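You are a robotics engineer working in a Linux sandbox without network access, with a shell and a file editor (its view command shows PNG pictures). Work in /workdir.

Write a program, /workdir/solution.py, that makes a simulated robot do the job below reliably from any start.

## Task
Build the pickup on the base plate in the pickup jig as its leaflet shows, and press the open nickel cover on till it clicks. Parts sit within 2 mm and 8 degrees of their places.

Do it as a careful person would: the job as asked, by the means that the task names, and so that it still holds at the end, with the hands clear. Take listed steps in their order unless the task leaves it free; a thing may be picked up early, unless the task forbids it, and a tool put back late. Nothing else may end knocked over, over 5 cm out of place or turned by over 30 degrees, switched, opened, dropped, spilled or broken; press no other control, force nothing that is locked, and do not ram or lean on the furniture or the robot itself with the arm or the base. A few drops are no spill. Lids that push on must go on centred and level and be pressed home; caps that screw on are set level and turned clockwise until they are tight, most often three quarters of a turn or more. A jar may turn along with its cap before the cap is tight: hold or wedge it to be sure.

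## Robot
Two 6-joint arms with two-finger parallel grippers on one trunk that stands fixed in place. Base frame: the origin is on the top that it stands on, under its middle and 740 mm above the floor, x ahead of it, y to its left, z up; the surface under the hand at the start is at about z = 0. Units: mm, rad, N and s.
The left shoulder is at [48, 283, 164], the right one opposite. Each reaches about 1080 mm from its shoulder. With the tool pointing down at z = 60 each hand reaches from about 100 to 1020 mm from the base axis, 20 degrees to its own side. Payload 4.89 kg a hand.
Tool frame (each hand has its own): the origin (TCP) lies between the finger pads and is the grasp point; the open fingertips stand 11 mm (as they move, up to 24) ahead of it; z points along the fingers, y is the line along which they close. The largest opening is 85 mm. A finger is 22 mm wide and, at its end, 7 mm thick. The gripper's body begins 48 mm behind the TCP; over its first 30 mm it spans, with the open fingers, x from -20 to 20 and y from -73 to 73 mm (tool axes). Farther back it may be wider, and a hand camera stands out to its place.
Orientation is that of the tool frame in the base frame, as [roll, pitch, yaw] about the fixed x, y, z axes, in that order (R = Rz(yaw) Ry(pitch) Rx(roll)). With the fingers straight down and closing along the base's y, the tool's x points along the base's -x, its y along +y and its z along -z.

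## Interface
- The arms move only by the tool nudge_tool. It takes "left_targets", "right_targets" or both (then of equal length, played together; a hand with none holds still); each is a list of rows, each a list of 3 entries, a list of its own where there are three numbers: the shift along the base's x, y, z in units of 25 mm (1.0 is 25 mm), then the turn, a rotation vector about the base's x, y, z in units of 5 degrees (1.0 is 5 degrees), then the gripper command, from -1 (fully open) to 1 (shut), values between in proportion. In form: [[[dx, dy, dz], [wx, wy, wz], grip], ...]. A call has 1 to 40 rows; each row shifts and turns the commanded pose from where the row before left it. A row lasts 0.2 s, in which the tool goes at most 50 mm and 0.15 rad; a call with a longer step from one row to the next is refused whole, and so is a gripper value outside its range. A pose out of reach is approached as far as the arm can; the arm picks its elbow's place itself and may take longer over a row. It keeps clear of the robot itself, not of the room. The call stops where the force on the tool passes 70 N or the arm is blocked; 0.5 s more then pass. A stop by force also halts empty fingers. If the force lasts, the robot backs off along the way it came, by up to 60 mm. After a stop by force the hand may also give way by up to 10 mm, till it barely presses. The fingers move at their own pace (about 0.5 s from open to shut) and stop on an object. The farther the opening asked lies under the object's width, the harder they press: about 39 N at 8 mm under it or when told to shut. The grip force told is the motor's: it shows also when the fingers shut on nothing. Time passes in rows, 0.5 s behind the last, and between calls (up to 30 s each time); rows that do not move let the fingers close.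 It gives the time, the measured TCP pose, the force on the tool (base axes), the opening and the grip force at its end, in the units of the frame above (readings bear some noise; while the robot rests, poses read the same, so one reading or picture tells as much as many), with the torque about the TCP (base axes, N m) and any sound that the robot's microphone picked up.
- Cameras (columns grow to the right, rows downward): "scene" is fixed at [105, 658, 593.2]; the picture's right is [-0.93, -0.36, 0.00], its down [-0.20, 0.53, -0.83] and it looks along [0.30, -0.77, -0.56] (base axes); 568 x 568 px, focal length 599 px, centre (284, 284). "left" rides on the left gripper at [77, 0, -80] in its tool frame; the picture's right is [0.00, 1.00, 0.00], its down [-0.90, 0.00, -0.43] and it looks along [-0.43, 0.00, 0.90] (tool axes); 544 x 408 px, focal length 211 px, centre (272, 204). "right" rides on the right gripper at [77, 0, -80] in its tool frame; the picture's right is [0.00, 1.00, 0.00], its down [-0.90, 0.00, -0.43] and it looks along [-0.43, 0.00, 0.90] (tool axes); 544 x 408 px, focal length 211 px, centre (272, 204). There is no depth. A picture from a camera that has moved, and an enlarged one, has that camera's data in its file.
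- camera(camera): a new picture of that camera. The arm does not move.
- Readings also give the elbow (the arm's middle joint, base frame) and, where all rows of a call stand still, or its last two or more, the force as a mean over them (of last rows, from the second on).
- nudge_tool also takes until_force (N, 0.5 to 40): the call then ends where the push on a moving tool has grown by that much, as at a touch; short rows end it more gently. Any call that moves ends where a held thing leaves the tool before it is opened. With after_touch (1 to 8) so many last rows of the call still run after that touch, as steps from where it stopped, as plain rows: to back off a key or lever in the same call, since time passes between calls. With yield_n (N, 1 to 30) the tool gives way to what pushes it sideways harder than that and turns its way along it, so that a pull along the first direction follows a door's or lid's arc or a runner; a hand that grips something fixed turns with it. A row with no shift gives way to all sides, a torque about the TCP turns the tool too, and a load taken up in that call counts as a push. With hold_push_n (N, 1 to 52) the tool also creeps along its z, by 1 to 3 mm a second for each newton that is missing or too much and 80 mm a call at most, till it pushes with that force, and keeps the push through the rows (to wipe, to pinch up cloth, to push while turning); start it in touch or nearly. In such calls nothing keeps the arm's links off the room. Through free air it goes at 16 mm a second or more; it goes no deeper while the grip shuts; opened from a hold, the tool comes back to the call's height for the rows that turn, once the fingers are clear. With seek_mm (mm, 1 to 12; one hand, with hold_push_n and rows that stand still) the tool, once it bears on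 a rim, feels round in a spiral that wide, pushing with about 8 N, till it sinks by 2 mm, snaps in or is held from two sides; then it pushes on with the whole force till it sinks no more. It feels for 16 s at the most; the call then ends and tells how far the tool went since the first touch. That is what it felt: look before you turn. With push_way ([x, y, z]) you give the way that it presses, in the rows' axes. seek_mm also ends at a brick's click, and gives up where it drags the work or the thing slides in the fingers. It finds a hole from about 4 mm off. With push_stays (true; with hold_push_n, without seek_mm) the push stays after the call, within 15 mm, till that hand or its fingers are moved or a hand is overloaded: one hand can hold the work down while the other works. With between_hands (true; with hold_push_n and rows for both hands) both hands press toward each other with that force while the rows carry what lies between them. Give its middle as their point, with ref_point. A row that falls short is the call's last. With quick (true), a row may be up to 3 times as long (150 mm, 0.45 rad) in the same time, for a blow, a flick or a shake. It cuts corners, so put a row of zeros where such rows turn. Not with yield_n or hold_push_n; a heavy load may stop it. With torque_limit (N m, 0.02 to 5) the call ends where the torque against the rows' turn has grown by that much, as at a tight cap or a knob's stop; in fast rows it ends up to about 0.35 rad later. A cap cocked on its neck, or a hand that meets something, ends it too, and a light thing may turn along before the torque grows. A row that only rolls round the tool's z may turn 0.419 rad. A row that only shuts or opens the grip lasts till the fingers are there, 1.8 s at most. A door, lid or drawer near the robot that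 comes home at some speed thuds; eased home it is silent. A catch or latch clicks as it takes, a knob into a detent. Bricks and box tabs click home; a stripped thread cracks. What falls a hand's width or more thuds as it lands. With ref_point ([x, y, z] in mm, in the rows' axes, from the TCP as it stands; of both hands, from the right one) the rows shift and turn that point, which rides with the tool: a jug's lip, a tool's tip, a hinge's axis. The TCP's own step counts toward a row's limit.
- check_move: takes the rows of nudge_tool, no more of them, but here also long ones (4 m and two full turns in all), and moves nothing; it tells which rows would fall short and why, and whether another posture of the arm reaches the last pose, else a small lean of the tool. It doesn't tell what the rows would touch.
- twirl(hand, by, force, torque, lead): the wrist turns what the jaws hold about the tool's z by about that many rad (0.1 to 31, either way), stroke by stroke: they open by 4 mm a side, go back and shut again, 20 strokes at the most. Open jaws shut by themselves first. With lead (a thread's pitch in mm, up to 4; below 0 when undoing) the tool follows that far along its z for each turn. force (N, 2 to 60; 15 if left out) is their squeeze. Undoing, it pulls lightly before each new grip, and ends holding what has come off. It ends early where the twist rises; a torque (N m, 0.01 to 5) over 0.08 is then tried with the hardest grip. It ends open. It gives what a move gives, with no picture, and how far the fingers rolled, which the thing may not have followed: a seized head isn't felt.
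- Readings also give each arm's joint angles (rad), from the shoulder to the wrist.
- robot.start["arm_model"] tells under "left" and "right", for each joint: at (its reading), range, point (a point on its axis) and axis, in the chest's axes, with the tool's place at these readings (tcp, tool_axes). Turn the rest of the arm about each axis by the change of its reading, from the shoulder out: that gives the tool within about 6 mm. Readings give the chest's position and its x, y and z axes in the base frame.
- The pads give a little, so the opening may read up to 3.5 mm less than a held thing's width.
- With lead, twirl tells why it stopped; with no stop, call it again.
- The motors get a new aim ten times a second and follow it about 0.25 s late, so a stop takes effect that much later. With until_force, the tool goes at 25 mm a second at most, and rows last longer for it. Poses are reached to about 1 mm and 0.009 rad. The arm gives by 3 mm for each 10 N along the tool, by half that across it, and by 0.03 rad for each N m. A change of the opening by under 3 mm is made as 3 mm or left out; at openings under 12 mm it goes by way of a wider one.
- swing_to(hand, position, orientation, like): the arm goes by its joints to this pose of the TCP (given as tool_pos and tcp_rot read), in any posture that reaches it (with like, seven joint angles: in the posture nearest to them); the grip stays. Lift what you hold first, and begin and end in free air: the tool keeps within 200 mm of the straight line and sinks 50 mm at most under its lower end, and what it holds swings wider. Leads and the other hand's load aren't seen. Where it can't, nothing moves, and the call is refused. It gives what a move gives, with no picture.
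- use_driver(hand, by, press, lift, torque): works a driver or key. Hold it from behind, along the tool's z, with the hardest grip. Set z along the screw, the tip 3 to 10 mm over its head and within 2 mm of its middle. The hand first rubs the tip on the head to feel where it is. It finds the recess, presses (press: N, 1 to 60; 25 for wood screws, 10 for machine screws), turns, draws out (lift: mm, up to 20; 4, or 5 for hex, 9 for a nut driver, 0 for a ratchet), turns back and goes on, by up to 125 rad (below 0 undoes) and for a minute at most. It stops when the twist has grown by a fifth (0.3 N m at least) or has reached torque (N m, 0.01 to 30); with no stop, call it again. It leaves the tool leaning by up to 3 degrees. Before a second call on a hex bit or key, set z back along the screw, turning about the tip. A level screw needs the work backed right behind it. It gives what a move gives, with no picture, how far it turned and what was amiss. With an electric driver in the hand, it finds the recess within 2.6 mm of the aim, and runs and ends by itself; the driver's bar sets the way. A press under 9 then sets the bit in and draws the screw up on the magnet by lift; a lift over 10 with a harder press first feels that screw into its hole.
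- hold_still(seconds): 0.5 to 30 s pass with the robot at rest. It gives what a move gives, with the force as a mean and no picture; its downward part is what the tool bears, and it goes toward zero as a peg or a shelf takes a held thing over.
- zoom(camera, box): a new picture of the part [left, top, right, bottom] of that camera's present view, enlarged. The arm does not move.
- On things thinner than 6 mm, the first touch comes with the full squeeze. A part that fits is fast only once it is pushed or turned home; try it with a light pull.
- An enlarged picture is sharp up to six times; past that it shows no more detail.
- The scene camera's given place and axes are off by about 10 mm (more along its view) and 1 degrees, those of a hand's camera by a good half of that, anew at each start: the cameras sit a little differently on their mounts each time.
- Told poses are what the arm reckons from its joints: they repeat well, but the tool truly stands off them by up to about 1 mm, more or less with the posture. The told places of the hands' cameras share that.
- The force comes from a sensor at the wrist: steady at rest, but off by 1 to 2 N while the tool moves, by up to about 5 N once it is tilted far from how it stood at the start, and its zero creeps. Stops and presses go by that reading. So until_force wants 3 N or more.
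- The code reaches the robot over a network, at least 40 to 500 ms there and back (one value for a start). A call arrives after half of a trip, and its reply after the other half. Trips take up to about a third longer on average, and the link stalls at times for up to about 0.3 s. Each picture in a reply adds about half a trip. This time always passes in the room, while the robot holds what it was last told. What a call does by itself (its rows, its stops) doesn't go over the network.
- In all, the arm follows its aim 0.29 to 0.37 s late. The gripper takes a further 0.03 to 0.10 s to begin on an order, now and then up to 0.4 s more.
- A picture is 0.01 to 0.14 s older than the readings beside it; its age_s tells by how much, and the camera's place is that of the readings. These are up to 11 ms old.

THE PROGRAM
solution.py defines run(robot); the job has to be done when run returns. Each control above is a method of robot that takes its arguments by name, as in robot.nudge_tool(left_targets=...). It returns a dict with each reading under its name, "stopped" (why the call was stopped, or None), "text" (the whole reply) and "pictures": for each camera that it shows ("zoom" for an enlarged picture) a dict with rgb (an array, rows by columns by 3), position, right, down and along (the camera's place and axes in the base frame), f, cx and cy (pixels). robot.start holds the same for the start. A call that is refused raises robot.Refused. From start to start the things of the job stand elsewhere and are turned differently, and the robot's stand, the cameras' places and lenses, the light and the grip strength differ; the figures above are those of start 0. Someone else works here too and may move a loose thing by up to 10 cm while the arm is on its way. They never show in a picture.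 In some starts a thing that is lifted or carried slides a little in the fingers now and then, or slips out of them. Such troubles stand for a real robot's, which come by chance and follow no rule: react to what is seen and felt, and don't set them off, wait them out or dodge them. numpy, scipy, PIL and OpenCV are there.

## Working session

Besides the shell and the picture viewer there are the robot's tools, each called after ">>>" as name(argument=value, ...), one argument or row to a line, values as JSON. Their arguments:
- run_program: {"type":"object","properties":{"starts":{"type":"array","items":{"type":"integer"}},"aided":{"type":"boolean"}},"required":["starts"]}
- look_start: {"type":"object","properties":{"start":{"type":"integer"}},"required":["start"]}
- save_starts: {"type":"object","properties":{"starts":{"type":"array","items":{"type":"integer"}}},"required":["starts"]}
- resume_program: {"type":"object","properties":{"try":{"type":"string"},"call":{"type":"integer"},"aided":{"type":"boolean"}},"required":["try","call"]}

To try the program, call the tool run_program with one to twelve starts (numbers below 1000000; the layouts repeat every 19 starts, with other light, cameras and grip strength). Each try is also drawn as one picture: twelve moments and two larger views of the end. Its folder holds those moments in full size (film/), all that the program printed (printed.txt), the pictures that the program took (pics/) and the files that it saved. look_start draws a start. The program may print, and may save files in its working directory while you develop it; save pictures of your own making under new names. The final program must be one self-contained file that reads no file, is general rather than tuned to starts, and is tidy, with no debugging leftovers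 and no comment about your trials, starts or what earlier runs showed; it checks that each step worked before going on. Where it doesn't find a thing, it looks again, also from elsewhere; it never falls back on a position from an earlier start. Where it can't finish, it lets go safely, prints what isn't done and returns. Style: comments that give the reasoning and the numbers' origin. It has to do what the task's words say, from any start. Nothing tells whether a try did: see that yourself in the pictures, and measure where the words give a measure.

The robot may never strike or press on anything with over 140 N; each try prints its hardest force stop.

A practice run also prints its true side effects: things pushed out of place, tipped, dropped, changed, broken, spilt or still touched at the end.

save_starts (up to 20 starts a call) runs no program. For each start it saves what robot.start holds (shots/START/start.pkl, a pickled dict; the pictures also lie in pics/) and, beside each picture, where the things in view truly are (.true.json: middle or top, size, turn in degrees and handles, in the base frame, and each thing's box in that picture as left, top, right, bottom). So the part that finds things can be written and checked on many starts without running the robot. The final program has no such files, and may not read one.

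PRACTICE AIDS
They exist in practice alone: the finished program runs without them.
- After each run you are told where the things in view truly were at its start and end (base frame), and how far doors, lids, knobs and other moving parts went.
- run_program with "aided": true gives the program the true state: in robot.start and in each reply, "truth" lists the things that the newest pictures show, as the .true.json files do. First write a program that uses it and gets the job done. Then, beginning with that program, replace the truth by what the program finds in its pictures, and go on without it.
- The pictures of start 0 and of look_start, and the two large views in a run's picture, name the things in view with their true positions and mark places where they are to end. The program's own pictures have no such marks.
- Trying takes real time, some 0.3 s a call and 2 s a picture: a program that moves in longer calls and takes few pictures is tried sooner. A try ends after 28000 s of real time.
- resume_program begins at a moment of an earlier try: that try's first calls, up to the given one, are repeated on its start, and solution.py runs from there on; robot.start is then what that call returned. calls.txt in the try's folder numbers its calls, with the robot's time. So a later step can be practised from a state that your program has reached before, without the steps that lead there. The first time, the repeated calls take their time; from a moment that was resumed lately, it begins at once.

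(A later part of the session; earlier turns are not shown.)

```bash
cd /workdir; cat dev/vis.py
```

```text
# ---------------------------------------------------------------------------------------------------------------------
# What the things look like. Their metal mirrors the room, so they are told by their edges rather than their colour.
# A shape is an array with a row for each point on an edge: its place, then the edge's direction there.

POLES = np.arange(-25.0, 26.0, 10.0)  # six poles along a coil, 10 mm apart
PINS = np.array([[u, v, 0] for u in (-9.0, 9.0) for v in (-30.5, 30.5)])  # on the base plate, two for each coil
LYING = turn([np.pi / 2, 0, 0])


def line(a, b, count, trim=0.5):
    a, b = np.array(a, float), np.array(b, float)
    way = (b - a) / np.linalg.norm(b - a)
    return np.c_[np.linspace(a + trim * way, b - trim * way, count), np.tile(way, (count, 1))]


def arc(centre, radius, count, start=0.0, end=2 * np.pi):
    a = start + (np.arange(count) + 0.5) / count * (end - start)
    flat = np.zeros(count)
    return np.c_[np.c_[np.cos(a), np.sin(a), flat] * radius + centre, -np.sin(a), np.cos(a), flat]


def outline(a, b, radius, counts, z=0.0):
    """A rounded rectangle of half sizes a and b; counts are the points on an end, a side and a corner."""
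    across, along, corner = counts
    edges = []
    for k, (i, j) in enumerate(((1, 1), (-1, 1), (-1, -1), (1, -1))):
        edges.append(arc([i * (a - radius), j * (b - radius), z], radius, corner, k * np.pi / 2, (k + 1) * np.pi / 2))
    for s in (1, -1):
        edges.append(line([s * a, -s * b, z], [s * a, s * b, z], along, radius + 0.6))
        edges.append(line([s * a, s * b, z], [-s * a, s * b, z], across, radius + 0.6))
    return np.vstack(edges)


def flanks(centre, radius, low, high, eye, count):
    """The two sides of an upright cylinder as they show from eye."""
    way = np.array([eye[1] - centre[1], centre[0] - eye[0]])
    way *= radius / max(np.linalg.norm(way), 1e-9)
    return np.vstack([line([*(centre + way), low], [*(centre + way), high], count),
                      line([*(centre - way), high], [*(centre - way), low], count)])


def placed(edges, pos, axes):
    return np.c_[edges[:, :3] @ axes.T + pos, edges[:, 3:] @ axes.T]


def plate_edges(eye):
    """The base plate, 41.2 x 72.8 mm, and the four pins that take the coils."""
    pins = [flanks(pin[:2], 1.17, 1.2, 9.3, eye, 10) for pin in PINS]
    return np.vstack([outline(20.58, 36.38, 0.4, (20, 36, 0))] + pins)


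def coil_edges(pole=0.0, lift=0.0):
    """A coil's flange, 17.7 x 68 mm, with its pin holes and, given their radius, its screw heads or slug holes."""
    poles = [arc([0, y, lift], pole, 14) for y in POLES if pole]
    pin_holes = [arc([0, y, 0], 1.56, 8) for y in (-30.5, 30.5)]
    return np.vstack([outline(8.86, 34.0, 8.2, (1, 20, 6))] + poles + pin_holes)


def tipped_coil_edges(eye):
    """A coil on its side: the upper rims of its two 1.4 mm flanges, and the winding's ends between them."""
    rim = np.array([edge for edge in outline(8.86, 34.0, 8.2, (1, 10, 3)) if edge[0] > 1])
    flanges = [placed(rim, [u, 0, -8.86], turn([0, -np.pi / 2, 0])) for u in (-5.5, -4.1, 4.1, 5.5)]
    return np.vstack(flanges + [line([-4, v, -8.86], [4, v, -8.86], 12) for v in (-33.3, 33.3)])


def cover_edges(window):
    """The cover's rim, 41.3 x 73 mm, and its opening, which lies at the bottom when the cover is overturned."""
    return np.r_[outline(20.67, 36.5, 4.1, (14, 24, 3)), outline(15.67, 32.35, 2.0, (14, 24, 2), window)]


def slug_edges(eye):
    """A slug, 4.9 x 14 mm with 0.8 mm chamfers, about its middle: the ends and sides that show from eye."""
    near, side = np.copysign(1.0, eye[2]), np.arctan2(eye[1], eye[0])
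    end_on = abs(eye[2]) / np.linalg.norm(eye)
    end = [arc([0, 0, 7 * near], 1.6, 14), arc([0, 0, 6.2 * near], 2.44, 14)]
    sides = [flanks(np.zeros(2), 2.44, -6.2, 6.2, eye, 12), arc([0, 0, -6.2 * near], 2.44, 8, side - 1.1, side + 1.1)]
    if end_on > 0.6:
        return np.vstack(end if end_on > 0.99 else end + sides)
    return np.vstack(sides + [arc([0, 0, 7 * near], 1.6, 6, side + 1.9, side + 4.4),
                              arc([0, 0, 6.2 * near], 2.44, 6, side - 1.0, side + 1.0),
                              arc([0, 0, -7 * near], 1.6, 6, side - 1.2, side + 1.2)])


def standing_slug_edges(eye):
    return slug_edges(eye + 7 * UP) - [0, 0, 7, 0, 0, 0]


def finger_edges(eye):
    """The camera-side faces of both fingers, 22 mm wide and 20 mm open, from the middle between their tips."""
    edges = [line([11, s * y, 8], [11, s * y, 35], 14) for s in (-1, 1) for y in (11.6, 16.6)]
    return np.vstack(edges + [line([11, s * 11.6, z], [11, s * 16.6, z], 8) for s in (-1, 1) for z in (4.0, 37.5)])


# Each shape as a function of the camera's place in the thing's frame.
EDGES = {
    # The jig's board, 80 x 127 mm and 14 mm under the plate's top, with the plate in its middle.
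    "jig": lambda eye: np.r_[outline(40.0, 63.5, 1.0, (14, 22, 0), -14.0), outline(20.58, 36.38, 0.4, (8, 14, 0))],
    "plate": plate_edges,
    "plate's free half": lambda eye: np.array([edge for edge in plate_edges(eye) if edge[0] < -2]),
    "fingers": finger_edges,
    "magnet": lambda eye: outline(6.25, 31.0, 0.2, (10, 20, 0)),
    "spacer": lambda eye: outline(4.04, 27.0, 0.2, (10, 20, 0)),
    "black coil": lambda eye: coil_edges(2.83, 0.4),
    "cream coil": lambda eye: coil_edges(2.68, 0.0),
    "cover": lambda eye: cover_edges(0.0),
    "slug": standing_slug_edges,
    "held slug": lambda eye: np.array([edge for edge in standing_slug_edges(eye) if not -9 < edge[2] < 0]),
    "slug top": lambda eye: np.r_[arc([0, 0, 0], 1.6, 14), arc([0, 0, -0.8], 2.44, 14)],
    # The ways in which a fallen part can come to lie.
    "tumbled slug": lambda eye: placed(slug_edges(eye @ LYING), 0, LYING),
    "tipped magnet": lambda eye: outline(2.0, 31.0, 0.2, (8, 20, 0)),
    "tipped spacer": lambda eye: outline(2.0, 27.0, 0.2, (8, 20, 0)),
    "tipped coil": tipped_coil_edges,
    "tipped cover": lambda eye: outline(8.55, 35.7, 0.2, (12, 24, 0)),
    "overturned coil": lambda eye: coil_edges(),
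    "overturned cover": lambda eye: cover_edges(-16.5),
}


# ---------------------------------------------------------------------------------------------------------------------
# Finding shapes in pictures: match searches coarsely, fit then settles on the edges to a fraction of a pixel.

def flatten(view, centre, half, cell):
    """The picture redrawn on a level grid round centre, as if seen from straight above: grid, image, what shows."""
    ticks = [np.arange(-n, n + 1) * cell for n in np.ceil(np.broadcast_to(half, 2) / cell).astype(int)]
    grid = np.stack(np.meshgrid(*ticks, [0.0], indexing="ij"), -1)[:, :, 0] + centre
    pixels = view.project(grid).astype(np.float32)
    coarser = cell * view.f / max((centre - view.eye) @ view.axes[:, 2], 50.0)  # pixels to a cell; blur against alias
    image = cv2.GaussianBlur(view.image, (0, 0), 0.4 * coarser) if coarser > 1.4 else view.image
    flat = cv2.remap(image, pixels[..., 0], pixels[..., 1], cv2.INTER_LINEAR, borderMode=cv2.BORDER_REPLICATE)
    return grid, flat, view.shows(grid)


def directions(flat, faint=0.15):
    """Edge directions as doubled angles, so light on dark equals dark on light; of length 1 once well over faint."""
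    gx, gy = cv2.Sobel(flat, -1, 0, 1, scale=1 / 8), cv2.Sobel(flat, -1, 1, 0, scale=1 / 8)
    field = np.dstack([(gx * gx - gy * gy).sum(2), (2 * gx * gy).sum(2)])
    return field / (np.linalg.norm(field, axis=2, keepdims=True) + np.float32(faint ** 2))


def match(views, kind, centre, half, turns, cell, count=1):
    """The count best poses within half of centre, at its height. The score is 1 where all edges run as the shape's."""
    centre = np.asarray(centre, float)
    rim = int(np.ceil((20 if "slug" in kind else 90 if kind == "jig" else 48) / cell))  # the shape's reach, in cells
    scores = 0
    for view in views:
        grid, flat, shown = flatten(view, centre, np.add(half, rim * cell), cell)
        field = directions(flat) * shown[..., None]
        maps = []
        for axes in turns:
            # Points above or below the grid are cast onto it along their lines of sight.
            edges = placed(EDGES[kind](axes.T @ (view.eye - centre)), centre, axes)
            a, b = (view.eye + (p - view.eye) * (centre[2] - view.eye[2]) / (p[:, 2:] - view.eye[2]) - centre
                    for p in (edges[:, :3], edges[:, :3] + 0.05 * edges[:, 3:]))
            along = (b - a)[:, :2] @ [1, 1j]
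            doubled = -(along / (np.abs(along) + 1e-12)) ** 2 / len(along)
            stamp = np.zeros((2 * rim + 1, 2 * rim + 1, 2), np.float32)
            cells = np.clip(np.round(a[:, :2] / cell).astype(int) + rim, 0, 2 * rim)
            np.add.at(stamp, tuple(cells.T), np.c_[doubled.real, doubled.imag])
            maps.append(cv2.matchTemplate(field, stamp, cv2.TM_CCORR))
        scores = scores + np.array(maps) / len(views)
    peaks, which = scores.max(0), scores.argmax(0)
    found = []
    for _ in range(count):
        i, j = np.unravel_index(peaks.argmax(), peaks.shape)
        found.append(Pose(grid[i + rim, j + rim], turns[which[i, j]], peaks[i, j]))
        cv2.circle(peaks, (int(j), int(i)), int(10 / cell), -1.0, -1)  # within 10 mm it would be the same thing again
    return found


def nearest_edges(view, pixels, normals, reach):
    """For each pixel: how far along its normal the likeliest edge within reach lies, and a weight from 0 to 1."""
    steps = np.arange(-reach - 2, reach + 2.01, 0.5)
    along = np.c_[-normals[:, 1], normals[:, 0]]
    profile = 0
    for side in (-1.5, 0, 1.5):  # three cuts side by side average the grain out
        at = (pixels[:, None] + steps[:, None] * normals[:, None] + side * along[:, None]).astype(np.float32)
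        profile = profile + cv2.remap(view.image, at[..., 0], at[..., 1], cv2.INTER_LINEAR,
                                      borderMode=cv2.BORDER_REPLICATE) / 3
    slope, steps = np.linalg.norm(profile[:, 2:] - profile[:, :-2], axis=2), steps[1:-1]
    middle = slope[:, 1:-1]
    peaks = (middle >= slope[:, :-2]) & (middle > slope[:, 2:])
    merit = peaks * np.sqrt(middle) * np.exp(-0.5 * (steps[1:-1] / reach) ** 2)  # strong and near
    chosen, rows = merit.argmax(1) + 1, np.arange(len(pixels))
    a, b, c = (slope[rows, chosen + k] for k in (-1, 0, 1))
    offsets = steps[chosen] + 0.25 * (a - c) / np.minimum(a - 2 * b + c, -1e-6)  # the top of a parabola through them
    return offsets, np.clip((b - 0.12) / 0.3, 0, 1) * (merit.max(1) > 0)  # grain alone gives slopes of about 0.1


def adjust(model, spread, views, reaches):
    """The x with which the edges model(x, view) lie on those of the pictures, and the share that lies within a pixel.

    spread is how far each entry of x is expected to be off (0 holds it). There is a round for each of the reaches.
    """
    spread = np.array(spread, float)
    free = np.flatnonzero(spread)
    x = np.zeros(len(spread))
    for reach in reaches:
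        slopes, offsets, weights = [], [], []
        for view in views:
            edges = model(x, view)
            pixels = view.project(edges[:, :3])
            along = view.project(edges[:, :3] + 0.05 * edges[:, 3:]) - pixels
            normals = np.c_[along[:, 1], -along[:, 0]] / (np.linalg.norm(along, axis=1, keepdims=True) + 1e-12)
            shown = view.shows(edges[:, :3])
            offset, weight = nearest_edges(view, pixels, normals, reach)
            nudged = [view.project(model(x + 1e-3 * spread * (np.arange(len(x)) == i), view)[:, :3]) for i in free]
            slopes.append((1e3 * ((np.array(nudged) - pixels) * normals).sum(2)).T[shown])
            offsets.append(offset[shown])
            weights.append(weight[shown])
        slopes, offsets, weights = np.vstack(slopes), np.concatenate(offsets), np.concatenate(weights)
        step = np.zeros(len(free))
        for _ in range(8):  # reweighted least squares: the edges of shadows and reflections drop out
            w = weights / (1 + ((offsets - slopes @ step) / max(0.5, reach / 4)) ** 2) ** 2
            step = np.linalg.solve((slopes.T * w) @ slopes + np.eye(len(free)),
                                   (slopes.T * w) @ offsets - x[free] / spread[free])
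        x[free] += step * spread[free]
    agree = (np.abs(offsets - slopes @ step) < 1.0) * weights
    return x, agree.sum() / max(len(agree), 20)


def fit(views, kind, pose, spread, reaches=(5, 3, 2, 2)):
    """Refines a pose. spread: its expected errors along the base's axes (mm), then about its own (rad)."""
    shapes = {view: EDGES[kind](pose.axes.T @ (view.eye - pose.pos)) for view in views}

    def moved(x):
        return pose.pos + x[:3], pose.axes @ turn(x[3:])

    x, quality = adjust(lambda x, view: placed(shapes[view], *moved(x)), spread, views, reaches)
    return Pose(*moved(x), quality)


def triangulate(views, kind, pose):
    """The pose where the lines of sight of two views pass each other.

    The told arm poses are off by up to 1 mm, so the lines miss; the second camera is shifted to make them meet.
    """
    alone = [best(fit([view], kind, Pose(pose.at(u, v, 0), pose.axes), [1, 1, 0, 0, 0, 0.03], (3, 2, 2))
                  for u in (0, -1, 1) for v in (0, -1, 1)) for view in views]
    rays = [(view.eye - part.pos) / (view.eye - part.pos)[2] for view, part in zip(views, alone)]
    apart, parallax = alone[1].pos - alone[0].pos, rays[0] - rays[1]
    higher = apart @ parallax / (parallax @ parallax + 1e-3)
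    views[1].eye = views[1].eye - (apart - higher * parallax)
    return Pose(alone[0].pos + higher * rays[0], alone[0].axes)


def glints(view, centre, half):
    """Spots under 7 mm across that stand out in blue, as steel does on wood: from afar a slug has hardly an outline."""
    grid, flat, shown = flatten(view, centre, half, 0.5)
    blue = ndimage.gaussian_filter(flat[..., 2], 1.5)
    shine = blue / ndimage.grey_opening(blue, 15)
    return grid[shown & (shine > 1.12) & (shine == ndimage.maximum_filter(shine, 21))]


def colours(view, points):
    pixels = view.project(np.asarray(points, float)).astype(np.float32)[None]
    return cv2.remap(view.image, pixels[..., 0], pixels[..., 1], cv2.INTER_LINEAR,
                     borderMode=cv2.BORDER_REPLICATE)[0] ** 2 - 8


def colour(view, points):
    return np.median(colours(view, points), axis=0)


def blueness(rgb):
    """Blue over red. Only ratios of it are used, since the cameras' colour casts differ."""
    return (rgb[..., 2] + 5) / (rgb[..., 0] + 5)
```

```bash
cd /workdir; sed -n 1,430p dev/job.py
```

```text
# ---------------------------------------------------------------------------------------------------------------------
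# The parts and their order

# height: of the part's frame over what it lies on. depth: how far under its top the fingertips go; on the 4 mm bars
# that is a little more than their height, because the tips' corners are rounded.
Size = namedtuple("Size", "half_width half_length height depth")
SIZES = {
    "magnet": Size(6.25, 31.0, 4.0, 4.4),
    "spacer": Size(4.0, 27.0, 4.0, 4.4),
    "black coil": Size(8.87, 34.0, 11.0, 8.8),
    "cream coil": Size(8.87, 34.0, 11.0, 8.8),
    "cover": Size(20.67, 36.5, 17.1, 12.0),
    "slug": Size(2.44, 2.44, 14.0, 5.0),
    "tumbled slug": Size(2.44, 7.0, 2.44, 5.4),
    "tipped magnet": Size(2.0, 31.0, 12.5, 8.0),
    "tipped spacer": Size(2.0, 27.0, 8.0, 7.0),
    "tipped coil": Size(5.5, 34.0, 17.7, 14.0),
    "tipped cover": Size(8.55, 36.5, 41.3, 18.0),
    "overturned coil": Size(8.87, 34.0, 11.0, 8.8),
    "overturned cover": Size(20.67, 36.5, 17.1, 12.0),
}
# What to look for when a part is not found upright.
FALLEN = {
    "magnet": ("tipped magnet",),
    "spacer": ("tipped spacer",),
    "black coil": ("tipped coil", "overturned coil"),
    "cream coil": ("tipped coil", "overturned coil"),
    "cover": ("overturned cover", "tipped cover"),
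    "slug": ("tumbled slug",),
}

# place: in the frame of the base plate, whose x points to the lead; for slugs in that of the cream coil.
# entry: how far over its place the part first can meet something (a pin's tip, a hole's rim, a coil's flange).
# hides: the steps that cannot be checked once this part is on.
Step = namedtuple("Step", "kind place entry hides")
MAGNET = Step("magnet", (0, 0, 4), 3, ())
SPACERS = tuple(Step("spacer", (u, 0, 4), 11, ()) for u in (-12.6, 12.6))
LOOSE = (MAGNET, *SPACERS)  # nothing guides these into their places
BLACK_COIL = Step("black coil", (9, 0, 15), 7, LOOSE)
CREAM_COIL = Step("cream coil", (-9, 0, 15), 7, SPACERS[:1])
SLUGS = tuple(Step("slug", (0, v, 3), 11, ()) for v in POLES.tolist())
COVER = Step("cover", (0, 0, 18.5), 17, SLUGS)
STEPS = (*LOOSE, BLACK_COIL, CREAM_COIL, *SLUGS, COVER)

PLATE_TOP = 26.0  # over the bench, with the plate in the jig
RACK_TOP = 14.0  # the rack on which magnet and spacers are laid out
# The told pose and the camera's mount may each be off by 1 mm, and both errors turn with the wrist. So after half a
# turn a thing shows up to 4 mm elsewhere; with the plate's play in the jig, that is how far round it is looked for.
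STRAY = 5.5
TRAVEL = 95.0  # at this height of the TCP a held part clears the finished pickup (44 mm) by about 20 mm

# Yaw, pitch and roll of the tool, then the TCP's distance beyond and back from the plate's middle. Turns about all
# three axes and two distances are what tells an error of the camera's place from one of its direction.
CALIBRATION_POSES = ((0, 0, 0, 0, 130), (0, 0, 0, 70, 55), (0, 0, 0, 0, 55), (0, -25, 0, 0, 60), (0, 0, 22, 20, 60),
                     (0, 0, -22, 20, 60), (-90, 0, 0, 20, 55), (90, 0, 0, 20, 55), (180, 0, 0, 20, 55))
# Each new survey of the bench looks from elsewhere, so that glare and shade move; the last two also reach further out.
SURVEY_SHIFTS = ((0, 0, 0), (-30, 50, 0), (-50, -50, 0), (-80, 120, 0), (-80, -120, 0))
# A fallen part may lean with an end on the jig's walls (up to 0.5 rad), or a wide one with a side on its board.
SLANTS = tuple((0.12 * k, 0, 0) for k in range(-4, 5))
ROLLS = ((0, 0.25, 0), (0, -0.25, 0))
# The chamfers catch a part from about 0.8 mm off. One that missed twice is aimed about that far to each side in turn.
AIMS = ((0, 0, 0), (0, 0, 0), (0.7, 0, 0), (-0.7, 0, 0), (0, 0.7, 0), (0, -0.7, 0))

# A part as found, with the picture from above; flat tells that it lies level on the bench, rack or plate.
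Sighting = namedtuple("Sighting", "kind pose view flat")


def turns_near(axes, span, step):
    return [about_z(a) @ axes for a in np.arange(-span, span + 0.01, step)]


def turns_of(kind, yaw=0.0, span=88, step=4):
    """The turns to search. Half a turn changes no part; a tumbled slug may also lean on something by about 45 deg."""
    if kind == "tumbled slug":
        leans = [about_z(yaw) @ turn([tilt, 0, 0]) for tilt in (-0.8, 0, 0.8)]
        return [axes for lean in leans for axes in turns_near(lean, span, 2 * step)]
    return [np.eye(3)] if kind == "slug" else turns_near(about_z(yaw), span, step)


def top_over_frame(kind, part):
    """A tumbled slug's frame lies in its middle; that of all else in its top."""
    return np.abs(part.axes[2, 1:]) @ [7, 2.44] if kind == "tumbled slug" else 0.0


class Grip:
    """A way to take a part.

    twist: the tool's yaw against the part; at 0 the fingers close on its ends, at 90 on its sides.
    offset: how far from the pads' middle, toward the camera, the part comes to lie.
    doubt: by how much the part's height may be off.
    usual: the part can be built in from this grip. After any other it is first set down in the open.
    along: how far from its middle, toward an end, a long part is taken by its sides.
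    """

    def __init__(self, kind, twist, pitch, offset, depth, doubt=0.0, usual=False, along=0.0):
        self.kind, self.twist, self.pitch, self.offset = kind, twist, pitch, offset
        self.depth, self.doubt, self.usual, self.along = depth, doubt, usual, along
        self.width = 2 * (SIZES[kind].half_width if twist % 180 else SIZES[kind].half_length)
        self.opening = min(85, self.width + 9)

    def pose(self, part):
        """The tool's pose, reckoned from the lower corner of the 22 mm wide fingertips."""
        edge = 11 if self.pitch > 0 else -11
        corner = self.frame(part).at(edge, 0, self.depth - top_over_frame(self.kind, part))
        axes = tool_axes(yaw_of(part.axes) + self.twist, self.pitch)
        return corner - axes @ [edge, 0, fingertip(self.width - 1)], axes

    def frame(self, part):
        """The middle between the fingers, at the height of the part's top, with the axes of the upright tool."""
        axes = tool_axes(yaw_of(part.axes) + self.twist)
        return Pose(part.at(0, self.along, 0) - self.offset * axes[:, 0], axes)

    def feet(self, part):
        """Points all over the ground under the open fingers, with 2 mm to spare."""
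        u, v = np.meshgrid(np.arange(-13.0, 13.1, 0.5), np.arange(-1.0, 12.1, 0.5) + self.opening / 2)
        frame = self.frame(part)
        return frame.pos[:2] + np.vstack([np.c_[u.ravel(), s * v.ravel()] for s in (-1, 1)]) @ frame.axes[:2, :2].T

    def meets(self, part, pins):
        """Whether the 22 x 7 mm fingers would meet one of these pins (1.2 mm in radius) as they come down or close."""
        frame = self.frame(part)
        u, v, _ = np.abs((pins - frame.pos) @ frame.axes).T
        return np.any((u < 12.2) & (v > self.width / 2 - 1.2) & (v < self.opening / 2 + 8.2))


# ---------------------------------------------------------------------------------------------------------------------
# The job. A score is the share of a shape's edges that a picture bears out: about 0.7 or more where the thing is
# there, and 0.4 or less on a bare seat or bench. The thresholds lie between.

class Job:
    def __init__(self, robot):
        self.hands = [Hand(robot, side) for side in ("left", "right")]
        self.hand = None  # the one that works
        self.plate = self.coil = None  # the poses of the base plate and, once it is on, the cream coil
        self.held = None  # the held part's pose in the tool frame
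        self.bench = self.wood = None  # the bench's height and colour
        self.last_seen = None  # where the hand last had, or expected, the part in work
        self.missed = []  # kind, place and the tool's yaw, for things that could not be taken when the hand came
        self.trodden = []  # the ground under the fingers in each grasp that has failed since the last good one
        self.yard = None  # the spot and yaw at which fallen parts are turned over
        self.to_do, self.insertions = list(STEPS), Counter()
        self.tiles, self.guesses, self.surveys = [], {}, 0  # the pictures of the bench, and what they suggest

    # Setting up

    def set_up(self):
        """Picks the arm that has the jig nearest the middle of its reach (270 to 915 mm), and calibrates it."""
        self.plate = self.find_jig()
        self.hand, idle = sorted(self.hands, key=lambda hand: abs(flat_distance(self.plate.pos, hand.base) - 580)
                                 + 40 * (hand.side == "right"))
        side = np.sign(idle.base[1])
        if not idle.move([-190, side * 850, 400], tool_axes(side * 90)):  # swung back, its elbow is out of the way too
            raise Stuck("the idle arm did not get out of the way")
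        if not any(self.calibrate() and self.tie_to_fingers() for _ in range(3)):
            raise Stuck("the hand camera could not be calibrated")
        self.bench = self.plate.pos[2] - PLATE_TOP

    def find_jig(self):
        """Looks with both hands, from up to three places. The plate's red lead confirms the jig and tells its turn."""
        for x, y in ((330, 200), (400, 480), (450, 120)):
            seen = []
            for hand in self.hands:
                hand.move(hand.keep_off(np.array([x, np.sign(hand.base[1]) * y, 400]), 330), DOWN)
            for hand in self.hands:
                found = match([hand.picture()], "jig", [400, hand.pos[1], PLATE_TOP], [260, 480], turns_of("jig"), 2, 2)
                seen += [(guess, hand) for guess in found]
            for guess, hand in sorted(seen, key=lambda item: -item[0].score):
                view = hand.look(guess.pos, 345)
                jig = match([view], "jig", guess.pos, 30, turns_near(guess.axes, 6, 2), 1.0)[0]
                for half_turn in (0, 180):
                    jig.axes = jig.axes @ about_z(half_turn)
                    # The lead leaves the plate at one corner, and covers about a quarter of this patch.
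                    lead = colours(view, [jig.at(u, v, -5) for u in range(22, 36) for v in range(-66, -36, 2)])
                    if jig.score > 0.55 and np.mean(lead[:, 0] > 2 * lead[:, 1]) > 0.1:
                        return jig
        raise Stuck("the pickup jig was not found")

    def calibrate(self):
        """Finds the camera's mount and the plate's pose together, as those that explain views from all round."""
        hand = self.hand
        hand.open_to(85)
        hand.overlook(self.plate.pos, [*self.plate.pos[:2], 340])
        view = hand.look(self.plate.pos, 345)
        start = match([view], "jig", self.plate.pos, 45, turns_near(self.plate.axes, 4, 1), 1.0)[0]
        corners = outline(20.58, 36.38, 0.4, (2, 2, 0))
        # The unknowns: the mount's shift and turn (spread as the robot's description gives it), the plate's shift, yaw.
        spread = np.array([5, 5, 5, 0.015, 0.015, 0.015, 20, 20, 5, 0.05])
        views, sightings, x = [], [], np.zeros(10)

        def plate(x):
            return start.pos + x[6:9], turn(UP * x[9]) @ start.axes

        def misses(x):
            shape = placed(corners, *plate(x))[:, :3]
            for view in views:
                view.set_mount(x[:6])
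            pixels = [(view.project(shape) - sighting).ravel() for view, sighting in zip(views, sightings)]
            return np.r_[np.concatenate(pixels) / 3, x / spread]  # a coarse match is good to about 3 pixels

        def model(dx, view):
            view.set_mount((x + dx)[:6])
            pos, axes = plate(x + dx)
            return placed(plate_edges(axes.T @ (view.eye - pos)), pos, axes)

        # Each view's coarse match improves the estimate with which the next one is aimed.
        for yaw, pitch, roll, beyond, back in CALIBRATION_POSES:
            pos, axes = plate(x)
            tool = tool_axes(yaw, pitch, roll)
            station = pos + about_z(yaw) @ [beyond, 0, 0] - back * tool[:, 2]
            if abs(wrap(yaw - hand.heading(pos))) > 160 or not self.go(station, tool):  # the last joint ends at 165
                continue
            view = hand.look(pos, 130)
            found = best(match([view], "plate", pos + UP * dz, 24, turns_near(axes, 2, 1), 0.4)[0]
                         for dz in range(-9, 10, 3))
            if found.score > 0.45:
                views.append(view)
                sightings.append(view.project(placed(corners, found.pos, found.axes)[:, :3]))
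                x = least_squares(misses, x, loss="soft_l1", x_scale=spread).x
                hand.mount = x[:6]
        if len(views) < 6:
            return False
        dx, score = adjust(model, spread, views, (5, 3, 2, 2))
        hand.mount, self.plate = (x + dx)[:6], Pose(*plate(x + dx), score)
        return score > 0.55

    def tie_to_fingers(self):
        """The told tool pose is off by up to 1 mm, so the mount is shifted until the fingers show where they belong."""
        hand = self.hand
        self.travel(self.plate.pos + [20, 0, 0], DOWN)
        hand.open_to(20)
        axes = hand.axes @ np.diag([1.0, -1.0, -1.0])
        tips = Pose(hand.pos + hand.axes[:, 2] * fingertip(hand.width), axes)
        view = hand.look(tips.at(11, 0, 18), 80)
        seen = best(fit([view], "fingers", Pose(tips.at(x, y, 0), axes), [1, 1, 0, 0, 0, 0], (8, 5, 3))
                    for x in np.arange(-3.6, 4, 1.2) for y in np.arange(-3.6, 4, 1.2))
        if seen.score < 0.4:
            return False
        hand.mount[:3] -= (seen.pos - tips.pos) @ hand.axes @ CAMERA_AXES
        self.plate.pos -= seen.pos - tips.pos
        return True

    # Moving about

    def go(self, pos, axes):
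        return self.hand.reaches((pos, axes)) and self.hand.move(pos, axes)

    def rise(self):
        if self.hand.pos[2] < TRAVEL - 10:
            self.hand.move([*self.hand.aim[:2], TRAVEL], step=15)

    def travel(self, pos, axes):
        self.rise()
        return self.go(np.r_[pos[:2], TRAVEL], axes)

    def can_reach(self, pos, axes):
        return self.hand.reaches((np.r_[pos[:2], TRAVEL], axes), (pos, axes))

    def lower(self, pos, force=4.0, step=4.0):
        """Goes down until the tool touches (under 3 N the sensor is not sure), and tells how much height was left."""
        self.hand.move(pos, step=step, until_force=force)
        return self.hand.pos[2] - pos[2]

    # Finding parts

    def overlook(self, point, eye, span):
        """A picture of point from eye; but the hand stays short of the leaflet, which stands 210 mm beyond the jig."""
        self.rise()
        self.hand.overlook(point, np.minimum(eye, [self.plate.pos[0] + 130, np.inf, np.inf]))
        return self.hand.look(point, span)

    def tile(self, point, share):
        """A picture of the bench round point. The hand goes that share of the way from the jig, and leans for more."""
        point = np.r_[point[:2], self.bench]
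        return point, self.overlook(point, np.r_[(self.plate.pos + share * (point - self.plate.pos))[:2], 360], 345)

    def survey(self, shift=SURVEY_SHIFTS[0]):
        """Nine overlapping tiles round the jig."""
        self.tiles = [self.tile(self.plate.pos + [x, way * y, 0] + shift, 0.6)
                      for x, way in ((130, 1), (-20, -1), (-170, 1)) for y in (-240, 0, 240)]
        self.wood = np.median([view.rgb[::8, ::8] for _, view in self.tiles], axis=(0, 1, 2))
        self.guesses, self.surveys = {}, self.surveys + 1

    def on_paper(self, view, point, kind):
        """The leaflet draws the parts at about their true size; but there they have white round them, not wood."""
        def white(edges, least):
            return np.mean(blueness(colours(view, edges[:, :3])) > least * blueness(self.wood))

        if white(arc(point, SIZES[kind].half_length + 12, 36), 1.3) > 0.5:
            return True
        # Near the leaflet's foot half of that ring is wood. There the margin tells: a band on the jig's side of the
        # drawing, longer than any part, and less blue where the hand shades it.
        bands = (line(point - [x, 80, 0], point - [x, -80, 0], 33) for x in range(0, 43, 3))
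        return point[0] > self.plate.pos[0] + 150 and any(white(band, 1.2) > 0.6 for band in bands)

    def shiny(self, view, part, kind):
        """Whether the brighter part of a supposed slug is steel: lighter in blue than its surroundings, and grey."""
        length = SIZES[kind].half_length - 1
        seen = colours(view, [part.at(u, v, 0) for u in (-1, 0, 1) for v in np.linspace(-length, length, 7)])
        lit = seen[np.argsort(seen[:, 2])[-4]]
        around = np.percentile(colours(view, arc(part.pos, 10, 24)[:, :3])[:, 2], 30)
        return lit[2] > 1.1 * around and blueness(lit) > 1.2 * blueness(self.wood)

    def candidates(self, kind, tiles, reach):
        """Where the tiles may show such a part, the likeliest first, each with the place from which it was seen."""
        small = "slug" in kind
        half = np.minimum([125, 175] if small else [110, 150], reach)  # a tile shows 260 x 345 mm
        found = []
        for point, view in tiles:
            centre = point + UP * SIZES[kind].height
            if small:
                seen = [match([view], kind, spot, SIZES[kind].half_length, turns_of(kind), 0.5)[0]
                        for spot in glints(view, centre, half) if not self.on_paper(view, spot, kind)]
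                seen = [part for part in seen if part.score > 0.45 and self.shiny(view, part, kind)]
            else:
                seen = [part for floor in (0, RACK_TOP, 30)  # on the bench, on the rack or board, on the pickup
                        for part in match([view], kind, centre + UP * floor, half, turns_of(kind), 1.0, 3)]
                seen = [part for part in seen if part.score > 0.6 and not self.on_paper(view, part.pos, kind)]
            found += [(part, view.eye) for part in seen]
        distinct = []
        for part, eye in sorted(found, key=lambda item: -item[0].score):
            if all(flat_distance(part.pos, other.pos) > (6 if small else 14) for other, _ in distinct):
                distinct.append((part, eye))
        return distinct[:(24 if small else 6) if len(tiles) > 1 else 4]

    def confirm(self, kind, guess, eye):
        """Looks at a candidate from above and from 100 mm aside, which also gives its height. None if it is false."""
        small = "slug" in kind
        aside = about_z(60 + 30 * (self.surveys % 3)) @ np.r_[guess.pos[:2] - self.hand.base, 0]
        aside *= np.copysign(100, aside @ (self.plate.pos - guess.pos)) / np.linalg.norm(aside)
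        above = np.r_[guess.pos[:2], 260]
        views = [self.overlook(guess.pos, above + shift, 110 if small else 170) for shift in (0, aside)]
        turns = turns_of(kind, yaw_of(guess.axes), 16 if small else 4, 2)
        if not small:
            leans = SLANTS + (ROLLS if SIZES[kind].half_width > 8 else ())
            turns = [axes @ turn(lean) for axes in turns for lean in leans]
        # The part lies on the line of sight on which it was first seen, at most as high as on top of the pickup.
        heights = self.bench + SIZES[kind].height + np.arange(0, 43, 2 if small else 3.5)
        ray, cell = (guess.pos - eye) / (guess.pos - eye)[2], 0.35 if small else 0.6
        found = best(match(views, kind, eye + ray * (z - eye[2]), 7, turns, cell)[0] for z in heights)
        turning = {"slug": [0, 0, 0], "tumbled slug": [0.3, 0, 0.2]}.get(kind, [0.1, 0.1, 0.05])
        part = fit(views, kind, triangulate(views, kind, found), [1, 1, 2] + turning)
        clear = part.score > 0.62 or found.score > 0.9  # a soft lens lowers the fit's score, but hardly the match's
        if not clear or not self.looks_like(kind, part, views) or self.built_in(kind, part):
            return None
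        # Where it rests on the bench, the rack or the plate, their known height is surer than that from two views.
        level = np.eye(3) if kind == "slug" else about_z(yaw_of(part.axes))
        for floor in (0, RACK_TOP, PLATE_TOP) if kind in ("magnet", "spacer") else (0,):
            top = self.bench + floor + SIZES[kind].height
            if abs(part.pos[2] - top) < 3 and part.axes[2, 2] > 0.98:
                part = fit(views[:1], kind, Pose([*part.pos[:2], top], level), [1, 1, 0, 0, 0, turning[2]], (3, 2))
                return Sighting(kind, part, views[0], True)
        return Sighting(kind, part, views[0], False)

    def looks_like(self, kind, part, views):
        """Tells the part from other things of much the same outline."""
        def paint(offsets):
            return colour(views[0], [part.at(u, v + w, 0) for v in POLES for u, w in offsets])

        middle = paint([(-1, -1), (-1, 1), (1, -1), (1, 1)])
        if "slug" in kind:
            return self.shiny(views[0], part, kind)
        if kind in ("cover", "overturned cover"):
            other = "overturned cover" if kind == "cover" else "cover"
            return part.score > fit(views, other, part, [0.3, 0.3, 0.5, 0, 0, 0], (3, 2)).score
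        if kind == "tipped cover":  # a plain rectangle, which stray edges bear out more easily than other shapes
            return part.score > 0.75
        if kind == "overturned coil":  # its underside shows no poles, which are half of an upright coil's edges
            return match(views, "cream coil", part.pos, 1, [part.axes], 0.3)[0].score < 0.68
        if kind == "tipped coil":  # the copper winding
            return middle[0] > 1.45 * middle[1]
        if "coil" in kind:  # dark holes in a cream flange, or bright screws in a black one
            return (middle.sum() < 0.75 * paint([(-5.5, 0), (5.5, 0)]).sum()) == (kind == "cream coil")
        if "spacer" in kind:  # maple is lighter than the bench
            return middle.sum() > 0.9 * self.wood.sum()
        return blueness(middle) > 1.25 * blueness(self.wood)  # the magnet is grey

    def built_in(self, kind, part):
        """Whether this is a part that already sits in the pickup. The reaches are under half a step to a neighbour."""
        small = "slug" in kind
        reach = [3, 3, 10] if small else [7.5, 7.5, 3.5]
        done = [step for step in STEPS if step not in self.to_do and (step in SLUGS) == small]
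        return any(np.linalg.norm((part.pos - self.seat(step).pos) / reach) < 1 for step in done)

    def searches(self):
        """Where to look, in turn: tiles, how far round their middles, and by kind their candidates not yet tried."""
        if self.last_seen is not None:  # close by first, so that the work goes on with a part just set down
            tile = self.tile(self.last_seen, 0.9)
            yield [tile], 40, {}
            yield [tile], np.inf, {}
        yield self.tiles, np.inf, self.guesses
        for shift in SURVEY_SHIFTS:
            self.survey(shift)
            yield self.tiles, np.inf, self.guesses

    def find(self, kind):
        """A part of that kind, upright or fallen. Each search tries its clear candidates before the doubtful ones.

        A thing that twice could not be taken is passed over until a new survey has shown nothing else.
        """
        surveys = self.surveys
        for tiles, reach, guesses in self.searches():
            for least, lie in product((0.7, 0.0), (kind, *FALLEN[kind])):
                if lie not in guesses:
                    guesses[lie] = self.candidates(lie, tiles, reach)
                while guesses[lie] and guesses[lie][0][0].score > least:
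                    seen = self.confirm(lie, *guesses[lie].pop(0))
                    if seen and (len(self.misses(seen)) < 2 or self.surveys > surveys + 1):
                        return seen
        raise Stuck("no %s was found" % kind)

    def misses(self, seen):
        """The yaws at which the hand has come for this thing in vain."""
        reach = SIZES[seen.kind].half_length + 5
        return [yaw for kind, pos, yaw in self.missed
                if kind == seen.kind and flat_distance(pos, seen.pose.pos) < reach]

    def measure(self, kind, part, half, least, view=None):
        """The part's pose from close by, at its known height; None unless it scores least within half mm of part."""
        small, round_ = "slug" in kind, kind in ("slug", "slug top")
        view = view or self.hand.look(part.pos, 45 if small else 105)
        turns = [part.axes] if round_ else turns_near(part.axes, 4, 1)
        found = match([view], kind, part.pos, half, turns, 0.15 if small else 0.3)[0]
        if found.score < least:
            return None
        return fit([view], kind, found, [1, 1, 0, 0, 0, 0 if round_ else 0.03], (4, 3, 2))

    def free_spots(self, length):
        """Spots and yaws on the bench, the roomiest first, with a free lane of that length beyond them."""
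```

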